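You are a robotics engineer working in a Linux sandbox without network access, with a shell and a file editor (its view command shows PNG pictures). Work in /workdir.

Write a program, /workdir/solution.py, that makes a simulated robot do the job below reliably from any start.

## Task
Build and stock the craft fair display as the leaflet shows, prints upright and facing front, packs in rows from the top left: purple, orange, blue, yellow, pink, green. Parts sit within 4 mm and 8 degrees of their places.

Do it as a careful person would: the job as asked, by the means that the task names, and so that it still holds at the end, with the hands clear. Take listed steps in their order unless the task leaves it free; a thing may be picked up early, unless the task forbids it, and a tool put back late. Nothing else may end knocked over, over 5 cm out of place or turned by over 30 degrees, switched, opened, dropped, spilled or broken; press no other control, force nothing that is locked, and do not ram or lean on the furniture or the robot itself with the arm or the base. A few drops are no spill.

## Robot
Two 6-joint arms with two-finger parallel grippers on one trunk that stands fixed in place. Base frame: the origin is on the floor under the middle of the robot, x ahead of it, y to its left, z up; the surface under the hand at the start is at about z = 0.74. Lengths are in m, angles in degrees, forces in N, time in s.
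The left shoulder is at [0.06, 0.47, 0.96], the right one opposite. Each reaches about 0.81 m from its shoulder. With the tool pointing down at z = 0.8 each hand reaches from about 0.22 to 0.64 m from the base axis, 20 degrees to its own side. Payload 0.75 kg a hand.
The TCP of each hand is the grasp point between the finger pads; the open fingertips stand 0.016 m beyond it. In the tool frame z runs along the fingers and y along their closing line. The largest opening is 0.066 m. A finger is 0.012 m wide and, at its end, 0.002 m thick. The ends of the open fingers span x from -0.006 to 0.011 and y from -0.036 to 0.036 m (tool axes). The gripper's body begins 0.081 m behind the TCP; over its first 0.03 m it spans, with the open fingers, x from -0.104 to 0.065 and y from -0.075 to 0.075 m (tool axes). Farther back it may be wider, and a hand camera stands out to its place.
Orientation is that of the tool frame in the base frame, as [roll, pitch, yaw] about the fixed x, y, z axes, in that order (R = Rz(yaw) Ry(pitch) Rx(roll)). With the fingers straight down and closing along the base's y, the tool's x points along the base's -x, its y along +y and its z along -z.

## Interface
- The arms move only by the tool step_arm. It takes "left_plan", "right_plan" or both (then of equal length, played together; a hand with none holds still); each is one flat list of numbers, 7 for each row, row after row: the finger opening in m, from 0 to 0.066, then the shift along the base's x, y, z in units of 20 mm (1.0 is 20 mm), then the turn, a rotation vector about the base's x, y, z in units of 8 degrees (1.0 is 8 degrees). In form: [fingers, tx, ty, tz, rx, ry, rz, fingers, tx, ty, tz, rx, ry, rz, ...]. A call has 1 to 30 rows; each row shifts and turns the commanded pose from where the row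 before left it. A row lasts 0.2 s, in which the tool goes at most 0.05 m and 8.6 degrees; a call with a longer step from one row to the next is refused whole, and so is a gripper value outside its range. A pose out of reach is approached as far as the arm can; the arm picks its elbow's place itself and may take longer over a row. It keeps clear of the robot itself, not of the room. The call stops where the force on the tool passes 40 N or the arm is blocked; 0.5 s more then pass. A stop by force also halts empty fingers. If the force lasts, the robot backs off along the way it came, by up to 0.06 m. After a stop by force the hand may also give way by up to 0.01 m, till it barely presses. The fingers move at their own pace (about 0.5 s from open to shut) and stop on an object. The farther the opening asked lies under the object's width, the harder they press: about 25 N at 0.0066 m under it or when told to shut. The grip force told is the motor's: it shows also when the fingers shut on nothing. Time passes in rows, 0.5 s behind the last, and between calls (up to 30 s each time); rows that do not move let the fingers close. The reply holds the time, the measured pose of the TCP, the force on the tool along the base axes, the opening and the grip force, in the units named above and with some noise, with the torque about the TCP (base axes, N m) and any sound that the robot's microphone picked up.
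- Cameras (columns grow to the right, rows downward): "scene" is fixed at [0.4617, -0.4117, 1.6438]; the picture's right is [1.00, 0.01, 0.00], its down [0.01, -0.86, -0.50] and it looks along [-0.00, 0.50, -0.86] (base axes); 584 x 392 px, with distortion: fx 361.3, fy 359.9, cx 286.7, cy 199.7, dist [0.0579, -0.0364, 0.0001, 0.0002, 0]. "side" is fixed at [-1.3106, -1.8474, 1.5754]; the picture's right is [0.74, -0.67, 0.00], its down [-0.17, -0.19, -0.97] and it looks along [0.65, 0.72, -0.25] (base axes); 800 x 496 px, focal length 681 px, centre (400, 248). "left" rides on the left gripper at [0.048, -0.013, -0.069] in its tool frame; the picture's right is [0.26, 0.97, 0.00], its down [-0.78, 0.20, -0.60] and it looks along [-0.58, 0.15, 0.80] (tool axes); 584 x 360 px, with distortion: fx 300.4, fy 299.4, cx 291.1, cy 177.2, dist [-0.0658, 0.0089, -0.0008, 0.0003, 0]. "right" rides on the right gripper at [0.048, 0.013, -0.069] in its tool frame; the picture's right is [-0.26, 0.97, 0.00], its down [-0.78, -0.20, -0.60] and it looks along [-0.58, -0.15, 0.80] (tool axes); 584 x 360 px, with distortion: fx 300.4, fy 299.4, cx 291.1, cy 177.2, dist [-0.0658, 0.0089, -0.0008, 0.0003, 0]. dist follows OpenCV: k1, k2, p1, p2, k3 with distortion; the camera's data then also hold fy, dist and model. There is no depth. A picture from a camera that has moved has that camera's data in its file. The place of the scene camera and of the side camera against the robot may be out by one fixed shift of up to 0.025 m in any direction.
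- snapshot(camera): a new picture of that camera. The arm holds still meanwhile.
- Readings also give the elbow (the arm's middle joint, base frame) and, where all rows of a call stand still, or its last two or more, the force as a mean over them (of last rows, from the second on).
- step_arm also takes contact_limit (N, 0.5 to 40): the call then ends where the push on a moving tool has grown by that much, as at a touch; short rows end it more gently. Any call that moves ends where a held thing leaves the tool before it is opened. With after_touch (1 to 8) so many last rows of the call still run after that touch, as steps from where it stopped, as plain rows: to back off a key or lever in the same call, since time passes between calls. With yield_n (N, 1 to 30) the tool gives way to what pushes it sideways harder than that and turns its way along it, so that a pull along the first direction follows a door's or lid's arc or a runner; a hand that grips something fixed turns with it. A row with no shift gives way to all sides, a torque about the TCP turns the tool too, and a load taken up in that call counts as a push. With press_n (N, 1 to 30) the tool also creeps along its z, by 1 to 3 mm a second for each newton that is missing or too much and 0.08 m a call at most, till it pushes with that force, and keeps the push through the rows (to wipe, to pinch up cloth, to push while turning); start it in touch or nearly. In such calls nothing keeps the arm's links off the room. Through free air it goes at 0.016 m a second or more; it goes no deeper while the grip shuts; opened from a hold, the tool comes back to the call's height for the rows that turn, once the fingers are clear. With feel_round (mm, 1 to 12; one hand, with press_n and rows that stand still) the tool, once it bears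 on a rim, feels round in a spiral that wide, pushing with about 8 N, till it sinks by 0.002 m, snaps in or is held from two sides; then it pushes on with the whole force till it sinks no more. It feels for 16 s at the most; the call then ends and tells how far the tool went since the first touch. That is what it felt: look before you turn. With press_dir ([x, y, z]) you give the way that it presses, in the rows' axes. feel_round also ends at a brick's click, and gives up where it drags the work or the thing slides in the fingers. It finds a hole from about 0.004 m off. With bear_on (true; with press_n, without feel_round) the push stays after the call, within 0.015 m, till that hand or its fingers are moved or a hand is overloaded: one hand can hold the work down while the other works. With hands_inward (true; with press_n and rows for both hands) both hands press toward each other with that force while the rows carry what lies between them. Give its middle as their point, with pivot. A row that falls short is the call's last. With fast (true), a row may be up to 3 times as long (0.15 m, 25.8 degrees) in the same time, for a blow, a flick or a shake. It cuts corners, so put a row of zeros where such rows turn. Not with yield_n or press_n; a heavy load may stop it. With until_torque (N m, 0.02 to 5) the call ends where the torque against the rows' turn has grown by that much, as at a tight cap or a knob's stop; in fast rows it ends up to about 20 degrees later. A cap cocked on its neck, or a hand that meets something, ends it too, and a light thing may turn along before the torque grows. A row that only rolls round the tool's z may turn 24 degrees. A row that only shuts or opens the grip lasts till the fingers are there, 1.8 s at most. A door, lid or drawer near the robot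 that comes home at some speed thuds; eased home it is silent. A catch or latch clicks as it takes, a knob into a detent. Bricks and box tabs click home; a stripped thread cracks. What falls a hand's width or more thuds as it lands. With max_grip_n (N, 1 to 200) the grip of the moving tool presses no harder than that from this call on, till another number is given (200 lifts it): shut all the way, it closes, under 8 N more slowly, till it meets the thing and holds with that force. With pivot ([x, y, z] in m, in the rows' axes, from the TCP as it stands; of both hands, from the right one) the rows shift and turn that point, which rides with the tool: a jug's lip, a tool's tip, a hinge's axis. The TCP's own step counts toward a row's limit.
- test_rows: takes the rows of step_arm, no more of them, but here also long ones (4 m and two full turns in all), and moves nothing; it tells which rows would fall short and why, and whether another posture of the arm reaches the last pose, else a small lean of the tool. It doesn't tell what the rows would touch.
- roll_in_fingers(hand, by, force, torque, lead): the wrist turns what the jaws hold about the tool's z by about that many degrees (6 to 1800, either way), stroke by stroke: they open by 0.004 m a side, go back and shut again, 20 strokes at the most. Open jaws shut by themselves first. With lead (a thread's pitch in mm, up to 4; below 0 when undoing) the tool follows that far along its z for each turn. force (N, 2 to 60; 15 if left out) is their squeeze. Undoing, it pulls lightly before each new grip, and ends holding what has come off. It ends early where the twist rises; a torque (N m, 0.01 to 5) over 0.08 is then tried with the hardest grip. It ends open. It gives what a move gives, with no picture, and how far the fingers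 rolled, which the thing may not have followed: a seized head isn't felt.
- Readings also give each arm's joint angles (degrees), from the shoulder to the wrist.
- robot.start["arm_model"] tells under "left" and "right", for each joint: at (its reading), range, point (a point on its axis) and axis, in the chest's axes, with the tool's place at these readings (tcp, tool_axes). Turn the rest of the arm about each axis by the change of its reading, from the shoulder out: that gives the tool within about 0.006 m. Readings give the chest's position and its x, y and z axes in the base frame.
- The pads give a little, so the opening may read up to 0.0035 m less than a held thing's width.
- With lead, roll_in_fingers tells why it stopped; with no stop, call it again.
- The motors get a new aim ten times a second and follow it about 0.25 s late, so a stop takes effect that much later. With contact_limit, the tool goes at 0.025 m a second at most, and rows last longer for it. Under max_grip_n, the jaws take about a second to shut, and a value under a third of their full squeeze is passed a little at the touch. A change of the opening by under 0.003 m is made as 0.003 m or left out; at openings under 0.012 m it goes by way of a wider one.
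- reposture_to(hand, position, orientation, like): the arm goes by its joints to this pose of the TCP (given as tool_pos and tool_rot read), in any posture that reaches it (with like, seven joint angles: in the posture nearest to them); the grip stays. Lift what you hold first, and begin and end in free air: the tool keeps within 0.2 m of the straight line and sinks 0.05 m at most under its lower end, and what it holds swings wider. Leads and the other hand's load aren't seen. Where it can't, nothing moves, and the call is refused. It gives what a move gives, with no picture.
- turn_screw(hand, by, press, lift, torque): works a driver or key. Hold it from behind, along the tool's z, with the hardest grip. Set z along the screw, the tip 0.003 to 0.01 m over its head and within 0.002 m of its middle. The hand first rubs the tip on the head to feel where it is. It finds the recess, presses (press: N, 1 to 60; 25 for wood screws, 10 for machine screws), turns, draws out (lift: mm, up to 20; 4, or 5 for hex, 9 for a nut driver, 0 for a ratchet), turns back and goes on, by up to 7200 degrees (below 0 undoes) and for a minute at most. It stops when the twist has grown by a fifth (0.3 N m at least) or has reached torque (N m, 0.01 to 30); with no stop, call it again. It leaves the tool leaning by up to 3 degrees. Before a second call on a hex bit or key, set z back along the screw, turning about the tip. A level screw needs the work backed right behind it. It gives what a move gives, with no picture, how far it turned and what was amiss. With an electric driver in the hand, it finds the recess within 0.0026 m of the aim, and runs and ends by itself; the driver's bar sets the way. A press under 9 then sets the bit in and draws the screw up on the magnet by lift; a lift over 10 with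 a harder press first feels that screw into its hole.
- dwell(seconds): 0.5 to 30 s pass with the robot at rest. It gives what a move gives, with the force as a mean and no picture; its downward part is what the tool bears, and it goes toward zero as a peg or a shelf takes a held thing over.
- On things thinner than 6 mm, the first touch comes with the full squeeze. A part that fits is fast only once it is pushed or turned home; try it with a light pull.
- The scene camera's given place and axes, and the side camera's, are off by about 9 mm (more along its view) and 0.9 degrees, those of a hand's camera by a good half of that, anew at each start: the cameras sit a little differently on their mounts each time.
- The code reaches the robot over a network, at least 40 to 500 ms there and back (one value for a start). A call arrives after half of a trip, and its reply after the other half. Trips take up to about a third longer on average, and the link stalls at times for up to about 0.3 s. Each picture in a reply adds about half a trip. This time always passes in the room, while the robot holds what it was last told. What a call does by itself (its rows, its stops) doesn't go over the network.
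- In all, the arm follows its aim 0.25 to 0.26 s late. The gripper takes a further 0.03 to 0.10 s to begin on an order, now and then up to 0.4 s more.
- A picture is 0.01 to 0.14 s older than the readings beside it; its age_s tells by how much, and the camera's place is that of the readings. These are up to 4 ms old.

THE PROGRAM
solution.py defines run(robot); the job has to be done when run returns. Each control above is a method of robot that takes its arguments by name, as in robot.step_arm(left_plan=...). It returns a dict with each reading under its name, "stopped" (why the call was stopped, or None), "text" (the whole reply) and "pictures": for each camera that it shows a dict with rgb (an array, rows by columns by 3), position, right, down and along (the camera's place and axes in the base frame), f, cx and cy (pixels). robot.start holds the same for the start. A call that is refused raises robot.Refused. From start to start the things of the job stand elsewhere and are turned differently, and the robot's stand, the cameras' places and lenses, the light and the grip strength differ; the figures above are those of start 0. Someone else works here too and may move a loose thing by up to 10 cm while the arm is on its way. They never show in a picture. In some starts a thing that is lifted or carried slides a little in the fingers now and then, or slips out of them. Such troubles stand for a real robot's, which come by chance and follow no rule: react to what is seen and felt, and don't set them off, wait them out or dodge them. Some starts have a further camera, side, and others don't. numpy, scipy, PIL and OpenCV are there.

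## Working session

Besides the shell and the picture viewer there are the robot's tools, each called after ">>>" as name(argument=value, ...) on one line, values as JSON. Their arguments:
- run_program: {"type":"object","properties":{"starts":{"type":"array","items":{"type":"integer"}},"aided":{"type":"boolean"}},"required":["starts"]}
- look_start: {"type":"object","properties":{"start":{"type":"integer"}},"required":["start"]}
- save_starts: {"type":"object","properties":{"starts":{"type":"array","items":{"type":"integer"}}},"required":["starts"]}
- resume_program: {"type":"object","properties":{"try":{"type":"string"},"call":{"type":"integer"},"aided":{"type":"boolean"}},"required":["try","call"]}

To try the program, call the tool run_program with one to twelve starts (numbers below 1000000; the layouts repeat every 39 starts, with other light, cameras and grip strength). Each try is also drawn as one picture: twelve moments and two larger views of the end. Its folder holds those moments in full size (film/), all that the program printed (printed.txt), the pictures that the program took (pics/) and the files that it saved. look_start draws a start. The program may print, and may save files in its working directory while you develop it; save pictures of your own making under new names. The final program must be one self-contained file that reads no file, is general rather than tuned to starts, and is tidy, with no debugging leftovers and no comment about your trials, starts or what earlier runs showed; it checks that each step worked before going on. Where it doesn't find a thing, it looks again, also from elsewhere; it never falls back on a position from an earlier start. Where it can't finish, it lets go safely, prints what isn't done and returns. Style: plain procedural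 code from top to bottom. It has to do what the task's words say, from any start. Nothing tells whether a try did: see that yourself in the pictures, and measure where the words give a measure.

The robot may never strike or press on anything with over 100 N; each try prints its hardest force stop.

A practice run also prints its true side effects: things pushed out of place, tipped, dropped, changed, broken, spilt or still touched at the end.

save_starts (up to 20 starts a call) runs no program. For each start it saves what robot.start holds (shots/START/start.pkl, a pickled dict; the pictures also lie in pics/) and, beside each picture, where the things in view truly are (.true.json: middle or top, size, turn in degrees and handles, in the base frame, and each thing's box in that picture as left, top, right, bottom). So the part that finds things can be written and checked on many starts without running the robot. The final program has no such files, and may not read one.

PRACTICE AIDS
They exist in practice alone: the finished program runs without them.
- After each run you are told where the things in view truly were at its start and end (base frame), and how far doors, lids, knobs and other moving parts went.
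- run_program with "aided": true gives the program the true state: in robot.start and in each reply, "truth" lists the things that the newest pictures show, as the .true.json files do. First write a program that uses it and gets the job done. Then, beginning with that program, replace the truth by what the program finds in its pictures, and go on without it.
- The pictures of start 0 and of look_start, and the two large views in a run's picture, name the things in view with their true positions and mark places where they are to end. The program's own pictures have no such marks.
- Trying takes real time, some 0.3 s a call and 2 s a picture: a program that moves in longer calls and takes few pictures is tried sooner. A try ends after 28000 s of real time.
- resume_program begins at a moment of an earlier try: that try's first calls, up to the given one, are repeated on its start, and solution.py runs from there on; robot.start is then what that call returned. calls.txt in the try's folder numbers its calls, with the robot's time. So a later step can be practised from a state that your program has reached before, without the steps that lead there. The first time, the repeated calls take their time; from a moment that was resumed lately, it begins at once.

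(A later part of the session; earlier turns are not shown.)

View /workdir/v/m.png

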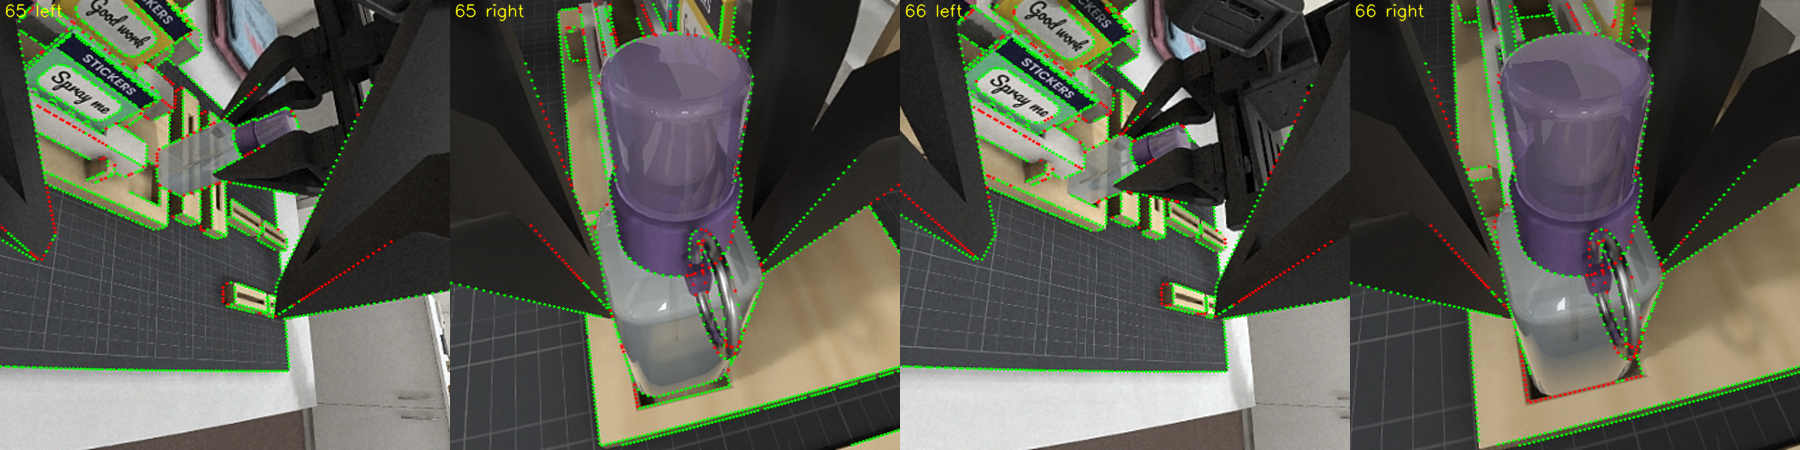

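```bash
cd /workdir && wc -l src/*.py && cat src/70_plan.py
```

```text
    83 src/10_geo.py
   174 src/20_shape.py
   202 src/30_kit.py
   231 src/40_fit.py
   212 src/50_arm.py
   378 src/60_look.py
   365 src/70_plan.py
   233 src/80_skill.py
   246 src/90_run.py
  2124 total

# ---------------------------------------------------------------- planning: room, routes and views

MARGIN, BACK, HOVER = 24, 38, 18
PARKED = np.array([12, -15, 100, 0, 85, 0.0])


def pose_of(part):
    return chain_frame(part.chain)


def in_hand(arm):
    return chain_frame(arm.part.chain[1:])


def other_arm(world, arm):
    return world.arms[arm is world.arms[0]]


def finger_gap(arm):
    return int(round(arm.grip_width if arm.part else arm.opening))


def standing(world, but=None):
    """Everything that stands on the table, as obstacles."""
    parts = [p for p in on_table(world) if p is not but]
    return [(shape, np.eye(4)) for shape in [*world.fixtures.values(), *world.room]] + \
        [(p.kind.bulk, pose_of(p)) for p in parts] + [(world.stand, world.arms[0].first_base @ inv(world.arms[0].shoulder))]


def arm_bodies(arm, q, opening=None):
    """The shapes of an arm and of what it holds, with their clouds and their frames at q."""
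    upper, fore, tool = arm_frames(arm, q)
    shapes = [hand_shape(arm.side, finger_gap(arm) if opening is None else opening), *link_shapes()]
    bodies = [(shape, shape.cloud, F) for shape, F in zip(shapes, (tool, upper, fore))]
    if arm.part:
        bodies.append((arm.part.kind.bulk, arm.part.kind.cloud, tool @ in_hand(arm)))
    return bodies


def swept_by(arm, postures):
    return [(shape, F) for shape, _, frames in arm_bodies(arm, np.array(postures)) for F in frames]


def room_for(arm, q, obstacles, most=MARGIN, opening=None):
    room = np.full(len(q), float(most))
    for _, cloud, frames in arm_bodies(arm, q, opening):
        close_in(room, cloud, frames, obstacles)
    return room


def posture_cost(q):
    """The price of a nearly stretched elbow or a nearly straight wrist; inf beyond the joints' limits."""
    cost = (np.maximum(48 - q[..., 2], 0) / 14) ** 2 + (np.maximum(32 - q[..., 4], 0) / 10) ** 2
    return np.where(((q > LOW) & (q < HIGH)).all(-1), cost, np.inf)


def room_cost(room):
    return np.where(room > 2.5, (12 / np.maximum(room, 1)) ** 2, np.inf)


def swing_cost(q, r):
    return np.abs((q - r) * [2, 2, 1.5, 1, 1, 1]).max(-1) / 100


def joint_line(arm, a, b):
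    """Postures from a to b, with the rows that it takes to get to each."""
    path = np.linspace(a, b, int(np.abs((b - a) * [7, 7, 5, 2, 2, 1]).max() / 9) + 2)
    tool = tool_at(arm, path)
    far, angle = gap(tool[:-1], tool[1:])
    rows = np.maximum.reduce([far / 40, angle / 7.6, np.abs(np.diff(path, axis=0)).max(1) / 9])
    return path, np.r_[0, np.cumsum(rows + 1e-6)]


def escapes(arm, q):
    """Postures next to q that lead away from the table."""
    tool = tool_at(arm, q)
    moved = joints_for(arm, np.array([raised(tool, 45), raised(tool, 100), raised(drawn_back(tool, 50), 15)]))
    options = np.vstack([moved, q - np.outer([7, 14, 24], np.eye(6)[1])])
    return [q] + list(options[np.isfinite(posture_cost(options)) & (np.abs(options - q).max(1) < 50)])


def find_route(arm, goal, obstacles):
    """The quickest route found that keeps its distance, with the most that it falls short of that distance."""
    start, rng = arm.plan[-1], np.random.default_rng(0)
    ends = np.array([start, goal])
    end_tools, end_room = tool_at(arm, ends), room_for(arm, ends, obstacles)
    checked = {}

    def shortfall(a, b):
        key = (*a, *b)
        if key not in checked:
            path = joint_line(arm, a, b)[0]
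            far, angle = zip(*(gap(T, tool_at(arm, path)) for T in end_tools))
            wanted = (end_room[:, None] - 1.5 + 0.2 * (np.array(far) + np.array(angle))).min(0)
            checked[key] = (np.minimum(wanted, MARGIN) - room_for(arm, path, obstacles)).max()
        return checked[key]

    def duration(route):
        return swing_cost(np.array(route[:-1]), np.array(route[1:])).sum()

    pairs = list(itertools.product(escapes(arm, start), escapes(arm, goal)))
    detours = np.clip((start + goal) / 2 + rng.normal([-8, -20, 10, 0, 0, 0], [15, 15, 15, 20, 20, 20], (12, 6)), LOW, HIGH)
    plain = sorted(([start, a, b, goal] for a, b in pairs), key=duration)
    roundabout = sorted(([start, a, c, b, goal] for a, b in pairs for c in detours), key=duration)
    best = None, np.inf
    for route in plain + roundabout:
        short = -np.inf
        for k in np.argsort([np.abs(b - a).max() for a, b in zip(route, route[1:])]):
            if short < best[1]:
                short = max(short, shortfall(route[k], route[k + 1]))
        if short < best[1]:
            best = route, short
        if best[1] <= 0 or len(checked) > (160 if best[1] > 4 else 70):
            break
    return best


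def follow(arm, route):
    """Queue a route, slower at its ends and bends."""
    for a, b in zip(route, route[1:]):
        path, rows = joint_line(arm, a, b)
        if rows[-1] > 0.01:
            pace = np.ones(int(np.ceil(rows[-1] + 1.2)))
            pace[0], pace[-1] = 0.5, 0.3
            at = np.cumsum(pace) / pace.sum() * rows[-1]
            add_rows(arm, np.array([np.interp(at, rows, joint) for joint in path.T]).T)


def make_way(world, arm, bodies, refuge):
    """Queue a move of the arm toward the posture refuge, till it is well clear of the bodies."""
    tool = tool_at(arm, arm.plan[-1])
    options = np.vstack([joints_for(arm, np.array([raised(tool, 70), raised(drawn_back(tool, 70), 60)])),
                         np.linspace(escapes(arm, arm.plan[-1])[-1], PARKED, 7)])
    options = options[np.isfinite(posture_cost(options))] if refuge is None else refuge[None]
    clear = np.flatnonzero(room_for(arm, options, bodies + standing(world), MARGIN + 20) >= MARGIN + 20 * (refuge is None))
    travel(world, arm, options[clear[0]] if len(clear) else PARKED)


def travel(world, arm, goal, then=(), refuge=None):
    """Queue a safe move to the posture goal, with the other arm clear of it and of the postures in then."""
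    other, table = other_arm(world, arm), standing(world)
    if len(then) and room_for(arm, np.array([goal, *then]), swept_by(other, other.plan[-1:])).min() < MARGIN:
        make_way(world, other, swept_by(arm, [arm.plan[-1], goal, *then]), refuge)
    route, short = find_route(arm, goal, table + swept_by(other, other.plan[len(arm.plan) - 1:-1:2] + other.plan[-1:]))
    if short > 0 and len(other.rows) > len(arm.rows):
        pause(arm, len(other.rows) - len(arm.rows))
        route, short = find_route(arm, goal, table + swept_by(other, other.plan[-1:]))
    if short > 3 and len(then) and not other.part and np.abs(other.plan[-1] - PARKED).max() > 5:
        travel(world, other, PARKED)
        return travel(world, arm, goal)
    if short > MARGIN - 10:
        raise Setback(f'no free way for the {arm.name} arm')
    pause(other, max(len(arm.rows) - len(other.rows), 0) * bool(other.rows))
    follow(arm, route)


def stand_by(arm, T, obstacles):
    """A pose near T that has room for the errors of a quick move, and from which the way to T is straight."""
    ways = unit([Z, Z - 0.4 * X, Z - X, Z + 0.4 * X, Z - T[:3, 2]])
    steps = np.arange(0, 85, 12.0)
    poses = frame(ways[:, None] * steps[:, None]) @ T
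    q = joints_for(arm, poses.reshape(-1, 4, 4))
    room = np.where(np.isfinite(posture_cost(q)), room_for(arm, q, obstacles, MARGIN - 2), -9).reshape(len(ways), -1)
    usable = np.cumprod(room > room[:, :1] - 1, 1)
    return poses[np.unravel_index(np.argmax(usable * (100 + room - 0.08 * steps)), room.shape)]


def hidden(eye, points, obstacles):
    blocked = np.zeros(len(points), bool)
    for shape, T in obstacles:
        local = inv(T)
        blocked |= ray_hits(shape, put(local, eye), (points - eye) @ local[:3, :3].T) < 1
    return blocked


def past_fingers(arm, points):
    """Which points, given in the frame of the arm's camera, lie in its picture and clear of its open fingers."""
    rays, eye = cells((-0.95, 0.96), (-0.55, 0.56), 0.025) + Z, arm.mount.T
    clear = ~hidden(put(eye, 12 * Z), put(eye, 300 * rays.reshape(-1, 3)), [(hand_shape(arm.side, WIDE_OPEN), np.eye(4))])
    clear = np.pad(clear.reshape(rays.shape[:2]), 1)
    index = np.round((points[..., :2] / np.maximum(points[..., 2:], 1) - rays[0, 0, :2]) / 0.025).astype(int) + 1
    index = np.clip(index, 0, np.array(clear.shape) - 1)
    return clear[index[..., 0], index[..., 1]]


def find_view(world, arm, points, near, far, others, slope=(15, 80), wish=0.7):
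    """A posture from which the arm's camera sees the points, clear of the table's things and of the others;
    None if there is none. wish is what the sight is worth against the way there."""
    rng, count = np.random.default_rng(world.effort), 5000
    down, heading, distance = np.radians(rng.uniform(*slope, count)), rng.uniform(-2.2, 2.2, count), rng.uniform(near, far, count)
    sight = np.c_[np.cos(down) * np.cos(heading), np.cos(down) * np.sin(heading), -np.sin(down)]
    right = unit(np.cross(sight, rng.normal(size=(count, 3))))
    targets = points.mean(0) + rng.normal(size=(count, 3)) * points.std(0) / 2
    cameras = frame(targets - sight * distance[:, None], np.stack([right, np.cross(sight, right), sight], -1)) @ spin(0, 9)
    q = joints_for(arm, cameras @ inv(arm.mount.T))
    cost = 0.5 * posture_cost(q) + 1.2 * swing_cost(q, arm.plan[-1]) + distance / 100
    cameras, q, cost = (v[np.isfinite(cost)] for v in (cameras, q, cost))
    framed = past_fingers(arm, put(inv(cameras), points))
    chosen = np.argsort(cost + wish / (framed.mean(1) + 0.02) ** 1.5)[:250]
    obstacles = standing(world) + others
    chosen = chosen[room_for(arm, q[chosen], obstacles, MARGIN + 6, WIDE_OPEN) >= MARGIN + 6][:40]
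    for k in chosen:
        cost[k] += wish / ((framed[k] & ~hidden(cameras[k, :3, 3], points, obstacles)).mean() + 0.02) ** 1.5
    return q[chosen[cost[chosen].argmin()]] if len(chosen) else None


# ---------------------------------------------------------------- planning: grips and handovers

HANDOVER_COST = 7


def some_grips(grips, rows):
    return Bag(T=grips.T[rows], width=grips.width[rows], cost=grips.cost[rows])


def held_grip(arm):
    return Bag(T=inv(in_hand(arm))[None], width=np.array([arm.grip_width]), cost=np.zeros(1))


def grip_costs(kind, grips):
    """The price of a grip by itself: far from the part's middle, its weight has a long lever."""
    return grips.cost + (length(put(grips.T, PAD) - kind.shape.centre) / 60) ** 2


def station_costs(arm, kind, grips, pose, lift, obstacles):
    """The price of taking or leaving the part at pose with each grip, and the posture there."""
    T = pose @ grips.T
    stops = np.stack([T, drawn_back(T, 12), drawn_back(T, 25), drawn_back(T, BACK), raised(T, lift / 2), raised(T, lift)])
    q = joints_for(arm, stops[[0, 3, 5]])
    lever = (np.cross(put(pose, kind.shape.centre) - put(T, PAD), Z) * T[:, :3, 1]).sum(1)
    looking_up = np.maximum((T @ arm.mount.T)[:, 2, 2] + 0.5, 0)
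    cost = posture_cost(q).max(0) + (lever / 30) ** 2 + 3 * looking_up + swing_cost(q[0], PARKED) / 2
    cost[np.abs(q - q[0]).max((0, 2)) > 40] = np.inf
    for width in np.unique(grips.width):
        rows = np.flatnonzero(np.isfinite(cost) & (grips.width == width))
        room = np.full(len(rows), 14.0)
        for k, stop in enumerate(stops[:, rows]):
            close_in(room, hand_shape(arm.side, opening_for(width) if k < 4 else int(width)).cloud, stop, obstacles)
        close_in(room, link_shapes()[1].cloud, arm_frames(arm, q[0, rows])[1], obstacles)
        cost[rows] += room_cost(room)
    return cost, q[0]


def hands_room(giver, given, taken):
    """The room between the two hands for each pair of grips, as one comes in and the other leaves."""
    room = np.full(len(given.T), 16.0)
    for a, b in set(zip(given.width, taken.width)):
        rows = np.flatnonzero((given.width == a) & (taken.width == b))
        part = room[rows]
        for leave, come in [(0, 0), (0, 19), (19, 0), (0, BACK), (BACK, 0)]:
            frames = inv(drawn_back(given.T[rows], leave)) @ drawn_back(taken.T[rows], come)
            close_in(part, hand_shape(-giver.side, opening_for(b)).cloud, frames,
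                     [(hand_shape(giver.side, opening_for(a)), np.eye(4))])
        room[rows] = part
    return room


def best_pairs(giver, given, before, taken, after, limit, count=4):
    """The cheapest pairs of grips that fit on the part together, as (price, giver's grip, taker's grip)."""
    i, j = np.flatnonzero(before < limit), np.flatnonzero(after < limit)
    i, j = np.repeat(i, len(j)), np.tile(j, len(i))
    spine = np.array([(3, 0, 10), (0, 0, -10), (0, 0, -30), (0, 0, -50), (0, 0, -85), (0, 60, -85), (0, -60, -85),
                      (50, 0, -80), (-85, 0, -115), (0, 0, -140)])
    girth = np.array([8, 13, 20, 26, 22, 18, 18, 10, 20, 38])
    order = np.argsort(before[i] + after[j], kind='stable')
    pairs = []
    for first in range(0, min(len(order), 60000), 1500):
        a, b = i[order[first:first + 1500]], j[order[first:first + 1500]]
        if before[a[0]] + after[b[0]] + 1 > limit:
            break
        apart = length(put(given.T[a], spine)[:, :, None] - put(taken.T[b], spine)[:, None]) - girth - girth[:, None]
        likely = apart.min((1, 2)) > np.where(np.maximum(given.width[a], taken.width[b]) > 30, -8, 4)
        a, b = a[likely], b[likely]
        price = before[a] + after[b] + 1.5 * room_cost(hands_room(giver, some_grips(given, a), some_grips(taken, b)))
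        pairs = sorted(pairs + [p for p in zip(price, a, b) if p[0] < limit])[:count]
        if len(pairs) == count:
            limit = pairs[-1][0]
    return pairs


def find_meeting(world, giver, given, taken, near, onward, part):
    """Where in the air the part can change hands: its pose, or None. near and onward are the two arms'
    postures before and after; given and taken are single grips."""
    taker, rng, count = other_arm(world, giver), np.random.default_rng(world.effort), 3000
    between = (giver.base[:3, 3] + taker.base[:3, 3]) / 2
    middles = np.c_[rng.uniform(-150, -30, count), between[1] + rng.uniform(-110, 110, count), rng.uniform(150, 290, count)]
    swings = rng.normal(size=(count, 3)) * rng.uniform(10, 80, (count, 1))
    R = Rotation.from_rotvec(swings, degrees=True).as_matrix() @ (tool_at(giver, near) @ inv(given.T[0]))[:3, :3]
    poses = frame(middles, R) @ frame(-part.kind.shape.centre)
    stops = [joints_for(arm, np.stack([poses @ g.T, drawn_back(poses @ g.T, BACK + 15)])) for arm, g in ((giver, given), (taker, taken))]
    cost = 2 * (swing_cost(stops[0][0], near) + swing_cost(stops[1][0], onward)) + swing_cost(stops[1][0], taker.q)
    for q in stops:
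        cost += 2 * posture_cost(q - [0, 0, 12, 0, 8, 0]).max(0) + np.where(np.abs(q[1] - q[0]).max(1) < 30, 0, np.inf)
    chosen = np.argsort(cost)[:150]
    chosen = chosen[np.isfinite(cost[chosen])]
    room, table = np.full(len(chosen), MARGIN + 6.0), standing(world, part)
    close_in(room, part.kind.cloud, poses[chosen], table)
    for arm, q, grip in zip((giver, taker), stops, (given, taken)):
        for k in (0, 1):
            close_in(room, hand_shape(arm.side, opening_for(grip.width[0])).cloud, tool_at(arm, q[k, chosen]), table)
    for k in chosen[room >= MARGIN + 6][:20]:
        bodies = [arm_bodies(arm, q[:, k], 20)[:3] for arm, q in zip((giver, taker), stops)]
        spare = np.full(2, float(MARGIN))
        for mine, theirs in (bodies, bodies[::-1]):
            for _, cloud, frames in mine:
                close_in(spare, cloud, frames, [(shape, F[0]) for shape, _, F in theirs[1:]])
        if spare.min() >= MARGIN:
            return poses[k]
    return None


def ends_for(world, part, goal, lift, obstacles):
    """For each arm, the price of leaving the part at its goal with each grip, the way round and the posture."""
    ends = {}
    for arm in world.arms:
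        found = [station_costs(arm, part.kind, part.kind.grips, goal @ spin(2, t), lift, obstacles) for t in part.kind.turns]
        cost, q = (np.array(column) for column in zip(*found))
        way, rows = cost.argmin(0), np.arange(cost.shape[1])
        ends[arm.name] = Bag(cost=cost[way, rows] + grip_costs(part.kind, part.kind.grips), q=q[way, rows])
    return ends


def plan_from(world, part, arm, grips, before, postures, ends, limit, twice=False):
    """The cheapest way on from one of the grips by a handover, or by two, as a plan; None if there is none."""
    taker, all_grips = other_arm(world, arm), part.kind.grips
    after, onward = ends[taker.name].cost, ends[taker.name].q
    if twice:
        between, after = grip_costs(part.kind, all_grips), np.full(len(after), np.inf)
        firsts = best_pairs(arm, grips, before, all_grips, between, limit, 300)
        usable = np.where(np.isin(np.arange(len(after)), [b for _, _, b in firsts]), between, np.inf)
        for price, a, _ in reversed(best_pairs(taker, all_grips, usable, all_grips, ends[arm.name].cost, limit, 12)):
            after[a] = price + HANDOVER_COST
        onward = np.tile(PARKED, (len(after), 1))
    for price, a, b in best_pairs(arm, grips, before, all_grips, after, limit - HANDOVER_COST, 8):
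        given, taken = some_grips(grips, [a]), some_grips(all_grips, [b])
        pose = find_meeting(world, arm, given, taken, postures[a], onward[b], part)
        if pose is not None:
            return Bag(cost=price + HANDOVER_COST, part=part, arm=arm, grip=given, taken=taken, meeting=pose)
    return None


def lift_for(part):
    return (part.kind.depth if part.state == 'placed' else 12 * (part.state == 'stored')) + HOVER + 6


def plan_pick(world, parts, ends, limit=90):
    """The cheapest of the parts to bring to the goal, with the arm and the grip to take it by."""
    best, starts = None, []
    for part, arm in itertools.product(parts, world.arms):
        grips = part.kind.grips
        cost, q = station_costs(arm, part.kind, grips, pose_of(part), lift_for(part), standing(world, part))
        starts.append((part, arm, cost + grip_costs(part.kind, grips), q))
        total = cost + ends[arm.name].cost + swing_cost(q, ends[arm.name].q)
        if total.min() < limit:
            limit = total.min()
            best = Bag(cost=limit, part=part, arm=arm, grip=some_grips(grips, [total.argmin()]), taken=None)
    for twice in (False, True):
        for part, arm, cost, q in sorted(starts, key=lambda s: s[2].min()):
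            if cost.min() + HANDOVER_COST * (1 + 3 * twice) < limit:
                plan = plan_from(world, part, arm, part.kind.grips, cost, q, ends, limit, twice)
                if plan:
                    best, limit = plan, plan.cost
    return best
```

```bash
cd /workdir && cat src/80_skill.py src/90_run.py
```

```text
# ---------------------------------------------------------------- handling

def move(world, touching=()):
    """Play the queued rows. A stop or a lost part is a setback."""
    stopped = play(world, touching)
    for arm in world.arms:
        if arm.part and arm.width < 0.5 * arm.held_width:
            part, arm.grip_width = let_go(arm, 'missing'), None
            raise Setback(f'the {part.name} has slipped out')
    if stopped:
        raise Setback(f'stopped: {stopped}')


def take_hold(arm, part, grip):
    """Note that the part rides on the arm now; the pads have centred it and set it square to them."""
    nominal = inv(grip.T[0] @ frame(PAD))
    slip = to_six(inv(arm.node.T @ frame(PAD)) @ pose_of(part) @ inv(nominal)) * [1, 0, 1, 0, 1, 0]
    part.node, part.state = node(from_six(slip)), 'held'
    part.chain = [arm.node, node(frame(PAD)), part.node, node(nominal)]
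    arm.part, arm.held_width = part, arm.width


def let_go(arm, state):
    part, arm.part = arm.part, None
    set_down(part, pose_of(part), state)
    return part


def stand_off(arm, T, width, obstacles, least=BACK):
    """How far behind the grip T the hand is clear, and whether its fingers can open wide there."""
    backs = np.arange(BACK, 115, 12.0)
    q = joints_for(arm, np.array([drawn_back(T, back) for back in backs]))
    narrow, wide = (room_for(arm, q, obstacles, 18, opening) for opening in (opening_for(width), WIDE_OPEN))
    usable = np.cumprod(np.r_[True, (np.isfinite(posture_cost(q)) & (narrow > 2.5))[1:]])
    k = np.argmax(usable * (100 + narrow + 4 * (wide > 14) - 0.06 * np.abs(backs - least)))
    return backs[k], WIDE_OPEN if wide[k] > 14 else opening_for(width)


def go_empty(world, arm, goal, opening, then=()):
    """Queue a move of an empty hand; its fingers open further only at the end."""
    arm.opening = min(arm.opening, opening)
    travel(world, arm, goal, then)
    arm.opening = opening
    for row in arm.rows[-2:]:
        row[0] = opening / 1000
    pause(arm, 1)


def close_on(world, arm, part, grip):
    """Put the open fingers round the part and shut them. Tells whether they have stopped on it."""
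    T, width = pose_of(part) @ grip.T[0], grip.width[0]
    tips = corners((-5, 10), (0,), (-5, 16))
    arm.grip_width = width
    set_opening(arm, opening_for(width), 1)
    glide(arm, drawn_back(T, 27))
    move(world)
    line_up(world, arm, drawn_back(T, 27), tips, T[:3, :3], [3, min(2.5, (arm.opening - width) / 4), 6], 3)
    glide(arm, T, 8)
    move(world)
    line_up(world, arm, T, tips, T[:3, :3], [2, 1.2, 2], 2)
    set_opening(arm, 0, 2)
    move(world, [arm])
    return -4 < arm.width - width < 3 and arm.width > 0.8


def back_off(world, arm):
    """Open the fingers and draw them straight back till they are clear."""
    width, other, arm.grip_width = arm.grip_width, other_arm(world, arm), None
    set_opening(arm, opening_for(width), 2)
    move(world, [arm])
    back = stand_off(arm, arm.node.T, width, standing(world) + swept_by(other, [other.q]))[0]
    glide(arm, drawn_back(arm.node.T, back), 12)
    move(world)


def pick_up(world, plan):
    arm, part, grip = plan.arm, plan.part, plan.grip
    T, lift = pose_of(part) @ grip.T[0], lift_for(part)
    back, opening = stand_off(arm, T, grip.width[0], standing(world), BACK + 12)
    go_empty(world, arm, joints_for(arm, drawn_back(T, back)), opening, [joints_for(arm, T)])
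    move(world)
    was, m = pose_of(part), look(world, [arm], [part])
    if not sees(m, part):
        set_down(part, was, part.state)
        raise Setback(f'the {part.name} is not seen where it was')
    if any(refutes(m, p) for p in on_table(world) if p.state == 'loose'):
        raise Setback('something has been moved')
    cost = station_costs(arm, part.kind, grip, pose_of(part), lift, standing(world, part))[0][0]
    if gap(was, pose_of(part))[1] > 30 or cost > 3 * plan.cost + 20:
        raise Setback(f'the {part.name} needs another grip')
    if part.state != 'placed':
        part.home = Bag(goal=pose_of(part), state=part.state, rests_on=[])
    if not close_on(world, arm, part, grip):
        raise Setback(f'the grip on the {part.name} has missed')
    take_hold(arm, part, grip)
    glide(arm, raised(arm.node.T, lift), 8)
    move(world)


def hand_over(world, plan):
    giver, taker, part, grip = plan.arm, other_arm(world, plan.arm), plan.part, plan.taken
    T, meeting = plan.meeting @ grip.T[0], joints_for(giver, plan.meeting @ inv(in_hand(giver)))
    back, opening = stand_off(taker, T, grip.width[0], standing(world) + swept_by(giver, [meeting]), BACK + 24)
    travel(world, giver, meeting, [meeting])
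    go_empty(world, taker, joints_for(taker, drawn_back(T, back)), opening)
    move(world)
    if not sees(look(world, [taker, giver], [part]), part):
        raise Setback(f'the {part.name} is not seen in the hand')
    if gap(plan.meeting, pose_of(part))[1] > 30 or hands_room(giver, held_grip(giver), grip)[0] < 2:
        raise Setback(f'the {part.name} has slid too far to be handed over')
    if not close_on(world, taker, part, grip):
        raise Setback(f'the other hand has missed the {part.name}')
    let_go(giver, 'held')
    take_hold(taker, part, grip)
    back_off(world, giver)


def aim_of(job):
    """The job's goal, shifted as far as what it rests on stands off its own place."""
    shifts = [np.zeros(3)] * (not job.rests_on)
    for under in job.rests_on:
        point, half = job.goal[:3, 3].copy(), under.part.kind.shape.half[1]
        point[1] = np.clip(point[1], *around(under.goal[1, 3], half))
        shifts.append(put(pose_of(under.part) @ inv(under.goal), point) - point)
    return frame(np.mean(shifts, 0) * [1, 1, 0]) @ job.goal


def way_round(part, goal):
    """Of the part's equal ways round, the pose that is nearest to the goal."""
    return min((pose_of(part) @ spin(2, t) for t in part.kind.turns), key=lambda T: gap(T, goal)[1])


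def in_place(part, job):
    points, T = np.vstack([part.kind.seat, part.kind.shape.centre]), way_round(part, job.goal)
    return length(put(T, points) - put(job.goal, points)).max() < 3.8 and gap(T, job.goal)[1] < 7


def watch_post(world, watcher, points, others):
    """A posture from which an empty hand's camera sees the points."""
    for near, far in [(130, 230), (230, 380)]:
        q = find_view(world, watcher, points, near, far, others)
        if q is not None:
            return q
    raise Setback('no place to look from')


def put_in(world, arm, job, way):
    """Lower the held part into its place while the other hand watches, let go, and look how it sits."""
    part, kind, watcher = arm.part, arm.part.kind, other_arm(world, arm)
    supports = [under.part for under in job.rests_on]
    gates = [0] if job.state == 'loose' else kind.gates

    def tool_for(height):
        return raised(aim_of(job), height) @ spin(2, way) @ inv(in_hand(arm))

    def observe(touching=()):
        was, m = pose_of(part), look(world, [watcher, arm], [part] + supports, touching=touching)
        if gap(was, pose_of(part))[1] > 30:
            raise Setback(f'the {part.name} is held another way round')
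        if not touching and any(refutes(m, p) for p in supports):
            raise Setback(f'what the {part.name} is to rest on is not in its place')
        return sees(m, part, 0.55)

    def miss():
        return put(pose_of(part) @ spin(2, -way), kind.seat) - put(aim_of(job), kind.seat)

    def lower(T, touching=()):
        glide(arm, T, 4)
        move(world, touching)

    def pass_gate(gate):
        nudge = np.zeros(3)
        for radius in (0, 0, 1.5, 0, 2.5):
            T = frame(nudge) @ tool_for(max(gate - 7, -2.5))
            if radius:
                add_rows(arm, joints_for(arm, frame(radius * turn(Z, np.arange(1, 9) * 60.0) @ X) @ T))
            lower(T, [arm])
            if miss()[:, 2].mean() < max(gate - 4, 1.8):
                return True
            nudge = np.clip(nudge - 0.8 * miss().mean(0) * [1, 1, 0], -3, 3)
        return False

    above = tool_for(gates[0] + HOVER)
    poses = [stand_by(arm, above, standing(world)), above, tool_for(0), drawn_back(tool_for(0), BACK)]
    stops = list(joints_for(arm, np.array(poses)))
    points = put(raised(job.goal, gates[0] + 4), np.vstack([kind.seat, kind.shape.centre]))
    post = watch_post(world, watcher, points, swept_by(arm, stops))
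    travel(world, arm, stops[0], stops, post)
    go_empty(world, watcher, post, WIDE_OPEN)
    move(world)
    for attempt in range(4):
        if not observe():
            raise Setback(f'the {part.name} is not seen in the hand')
        glide(arm, tool_for(gates[0] + HOVER), 10)
        lower(tool_for(gates[0] + 11))
        for k in range(4):
            lower(tool_for(gates[0] + 5 - min(k, 1)))
            if np.abs(miss()[:, :2]).max() < 0.9 + 0.3 * k:
                break
        if all(pass_gate(gate) for gate in gates) and miss()[:, 2].mean() > 1.8:
            lower(tool_for(-2), [arm])
        if observe([arm]) and miss()[:, 2].max() < max(gates[-1] - 4, 2.2) and np.abs(miss()[:, :2]).max() < 4.5:
            break
        glide(arm, raised(arm.node.T, gates[0] + HOVER - miss()[:, 2].min()), 8)
        move(world)
    else:
        raise Setback(f'the {part.name} does not go in')
    if miss()[:, 2].min() > 2.5:
        lower(tool_for(-1), [arm])
    let_go(arm, job.state)
    set_down(part, way_round(part, job.goal), job.state)
    back_off(world, arm)
    m = look(world, [watcher, arm], [part] + supports)
    if not sees(m, part, 0.55) or not in_place(part, job):
        raise Setback(f'the {part.name} does not sit right')


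def get_clear(world):
    """After a setback: take open fingers off what they are round, and lift what is held clear of the rest."""
    for arm in world.arms:
        arm.rows, arm.plan = [], [arm.q]
    for arm in world.arms:
        if arm.grip_width and not arm.part:
            back_off(world, arm)
    for arm in world.arms:
        if arm.part:
            lifts, room = np.arange(0, 70, 6.0), np.full(12, 10.0)
            close_in(room, arm.part.kind.cloud, frame(lifts[:, None] * Z) @ pose_of(arm.part), standing(world))
            if room.argmax():
                glide(arm, raised(arm.node.T, lifts[room.argmax()] + 6), 8)
                move(world)


# ---------------------------------------------------------------- the job

MOST_STEPS, MOST_SETBACKS = 80, 7


def make_part(world, kind, name, pose=None):
    part = Bag(kind=world.kinds[kind], sort=kind, name=name, state='missing', node=node(np.eye(4)), job=None, colour=None,
               home=None, ways=UNTRIED_WAYS)
    part.chain = [part.node]
    if pose is not None:
        set_down(part, pose, 'stored')
        part.home = Bag(goal=pose, state='stored', rests_on=[])
    return part


def set_down(part, pose, state):
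    part.node, part.state = node(pose), state
    part.chain = [part.node]


def make_world(robot):
    world = Bag(robot=robot, fixtures=fixture_shapes(), kinds=part_kinds(), effort=0,
                room=room_shapes(), stand=block((-300, 190), (-600, 600), (600, 838), DARK),
                arms=[make_arm(robot.start, 'left', -1), make_arm(robot.start, 'right', 1)])
    world.parts = [make_part(world, 'side', f'side {k + 1}', frame(p)) for k, p in enumerate(RACKS)]
    world.parts += [make_part(world, 'pack', f'pack {k + 1}', frame(p)) for k, p in enumerate(PACK_HOLDERS)]
    world.parts += [make_part(world, 'shelf', f'shelf {k + 1}') for k in range(3)]
    world.parts += [make_part(world, 'sign', 'sign', frame(SIGN_HOLDER)), make_part(world, 'spray', 'spray'),
                    make_part(world, 'tag', 'tag', frame(TAG_HOLDER))]
    return world


def make_jobs():
    """The leaflet's steps, in its order."""
    def job(name, sort, goal, rests_on=(), colour=None):
        return Bag(name=name, sort=sort, goal=goal, rests_on=list(rests_on), colour=colour, state='placed', part=None, setbacks=0)

    sides = [job(f'{name} side', 'side', frame((0, y, 3))) for name, y in zip(('left', 'right'), SIDE_SLOTS)]
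    shelves = [job(f'{name} shelf', 'shelf', frame((x, 0, z - NOTCH_DEPTH)), sides)
               for name, (x, z) in zip(('bottom', 'middle', 'top'), STEPS)]
    packs = []
    for k, colour in enumerate(PACK_HUES):
        shelf = shelves[2 - k // 2]
        slot = shelf.goal @ frame((0, 40 - 80 * (k % 2), SHELF_HEIGHT - PACK_DEPTH))
        packs.append(job(f'{colour} pack', 'pack', slot, [shelf], colour))
    return [*sides, *shelves, job('sign', 'sign', frame(SIGN_SLOT), sides), *packs,
            job('tester spray', 'spray', frame(POCKET, turn(Z, -90))), job('price tag', 'tag', frame(TAG_SLOT))]


def plan_held(world, arm, job, ends):
    """How the held part gets to its goal: straight from this hand, with its way round, or by a handover."""
    part, grip = arm.part, held_grip(arm)
    costs = [station_costs(arm, part.kind, grip, job.goal @ spin(2, t), part.kind.depth + HOVER, standing(world))[0][0]
             for t in part.kind.turns]
    limit = min(min(costs), 90)
    plan = Bag(taken=None, way=part.kind.turns[np.argmin(costs)]) if min(costs) < 90 else None
    for twice in (False, True):
        if limit > ends[arm.name].cost.min() + 3 * HANDOVER_COST * (1 + twice) or plan is None:
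            found = plan_from(world, part, arm, grip, np.zeros(1), arm.q[None], ends, limit, twice)
            if found:
                plan, limit = found, found.cost
    if plan is None:
        raise Setback(f'no way to bring the {part.name} to its place')
    return plan


def holder(world):
    return next((arm for arm in world.arms if arm.part), None)


def ends_of(world, part, job):
    return ends_for(world, part, job.goal, part.kind.depth + HOVER, standing(world, part))


def bring(world, job, ends):
    """Bring the held part to the job's goal, from hand to hand if need be."""
    for _ in range(4):
        plan = plan_held(world, holder(world), job, ends)
        if not plan.taken:
            return put_in(world, holder(world), job, plan.way)
        hand_over(world, plan)
    raise Setback('no grip reaches the place')


def put_back(world):
    part = holder(world).part
    bring(world, part.home, ends_of(world, part, part.home))


def do_job(world, job):
    def suits(part):
        return part.sort == job.sort and part.colour == job.colour and not part.job

    if holder(world) and (not suits(holder(world).part) or job.setbacks % 4 == 3):
        put_back(world)
    parts = [holder(world).part] if holder(world) else [p for p in on_table(world) if suits(p)]
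    if not parts:
        raise Setback('the part is not found')
    parts = [p for p in parts if gap(way_round(p, job.goal), job.goal)[0] < 25] or parts
    ends = ends_of(world, parts[0], job)
    if not holder(world):
        plan = plan_pick(world, parts, ends)
        if plan is None:
            raise Setback('no way to take the part')
        pick_up(world, plan)
        if plan.taken:
            hand_over(world, plan)
    part = holder(world).part
    bring(world, job, ends)
    job.part, part.job = part, job


def overview(world, views, times, reach=0, tries=30):
    """Add views from above till each spot of the mat, and as far as reach around it, is in so many of them."""
    spots = cells((-205 - reach / 5, 160 + reach * 0.7), (-450 - reach, 460 + reach), 28)
    spots[..., 2] = ground_under(world, spots) + 20
    for step in range(5):
        furnish(world, views)
        short = (np.full(spots.shape[:2], times) - sum(laid_out(survey_view(view), spots)[1] for view in views)).clip(0)
        short *= np.all([distance_to(shape, put(inv(T), spots)) > 12 for shape, T in standing(world)[3:]], 0)
        arms = []
        for arm in world.arms:
            points = np.repeat(spots.reshape(-1, 3), (short * (spots[..., 1] * arm.side < 0)).ravel(), 0)
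            other, world.effort = other_arm(world, arm), world.effort + 1
            if len(points) > 5 * times or (tries > 100 and len(arm.fixes) < 3):
                points = points if len(points) else spots.reshape(-1, 3)
                q = find_view(world, arm, points[::1 + len(points) // 200], 330, 450, swept_by(other, other.plan[-1:]), (50, 90), 3)
                if q is not None:
                    go_empty(world, arm, q, WIDE_OPEN)
                    arms.append(arm)
        if not arms:
            break
        move(world)
        for arm in arms:
            m = look(world, [arm], tries=tries)
            views += m.views if m else []
    return views


def get_bearings(world):
    """Learn how the cameras sit and where the arms stand at the board. Gives views of the whole table."""
    scenes = [scene_view(world, world.robot.start['pictures']['scene'])]
    calibrate_cameras(world)
    for attempt in range(4):
        scenes.append(scene_view(world, world.robot.snapshot(camera='scene')['pictures']['scene']))
        if find_board(world, scenes):
            views = overview(world, [], 2, tries=400)
            if all(len(arm.fixes) >= 2 for arm in world.arms):
                return views
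        for arm in world.arms:
            follow(arm, [arm.q, PARKED - [25, 15 + 8 * attempt, 0, 0, 0, 0]])
        move(world)
    raise Setback('the board is not found')


def review(world, jobs, views):
    """Check the parts on the table against the views, and which of the jobs are done."""
    for part in on_table(world):
        was, state = pose_of(part), part.state
        doubt(part.node, DOUBT[state], level=True)
        furnish(world, views)
        m = fit(views, [part.node], {part.name}, 30)
        if not sees(m, part):
            set_down(part, was, 'missing' if refutes(m, part) else state)
        part.job = None
    for job in jobs:
        fitting = [p for p in on_table(world) if p.sort == job.sort and p.colour == job.colour and in_place(p, job)]
        job.part = fitting[0] if fitting else None
        if job.part:
            set_down(job.part, way_round(job.part, job.goal), 'placed')
            job.part.job = job


def tell_colours(world, views):
    packs = [p for p in on_table(world) if p.sort == 'pack' and p.state != 'placed']
    taken = [p.colour for p in world.parts if p.sort == 'pack' and p.state in ('placed', 'held')]
    furnish(world, views)
    for view in views:
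        survey_view(view)
    votes = np.array([colour_votes(views, p) for p in packs]).reshape(-1, len(PACK_HUES))
    for i, j in zip(*linear_sum_assignment(votes - 9 * np.isin(list(PACK_HUES), taken), maximize=True)):
        packs[i].colour = list(PACK_HUES)[j]


def take_stock(world, jobs, views=None):
    """Look over the whole table, and from further places for as long as a part is missing."""
    views = views or overview(world, [], 1)
    for times in (2, 3, None):
        review(world, jobs, views)
        find_parts(world, views, jobs)
        tell_colours(world, views)
        if times is None or all(p.state != 'missing' for p in world.parts):
            return review(world, jobs, views)
        overview(world, views, times, 100)


def build(world, jobs):
    take_stock(world, jobs, get_bearings(world))
    stale = False
    for _ in range(MOST_STEPS):
        job = next((job for job in jobs if not job.part), None)
        try:
            if stale or job is None:
                get_clear(world)
                if not holder(world):
                    take_stock(world, jobs)
                stale = False
                if all(job.part for job in jobs):
                    return
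            elif job.setbacks >= MOST_SETBACKS or any(j.part and any(job is under for under in j.rests_on) for j in jobs):
                return
            else:
                world.effort = job.setbacks
                do_job(world, job)
        except Setback as setback:
            print(f'{job.name if job else "last check"}: {setback}')
            stale, world.effort = True, world.effort + 1
            if job:
                job.setbacks += 1


def withdraw(world):
    """Put down what is still held, and take the hands clear of the table."""
    for world.effort in range(3):
        try:
            get_clear(world)
            if holder(world):
                put_back(world)
            for arm in world.arms:
                travel(world, arm, PARKED)
            return move(world)
        except Setback as setback:
            print(f'withdrawing: {setback}')


def run(robot):
    world, jobs = make_world(robot), make_jobs()
    try:
        build(world, jobs)
    except Setback as setback:
        print(setback)
    withdraw(world)
    undone = [job.name for job in jobs if not job.part]
    print('Not done: ' + ', '.join(undone) if undone else 'The display is built and stocked.')
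```

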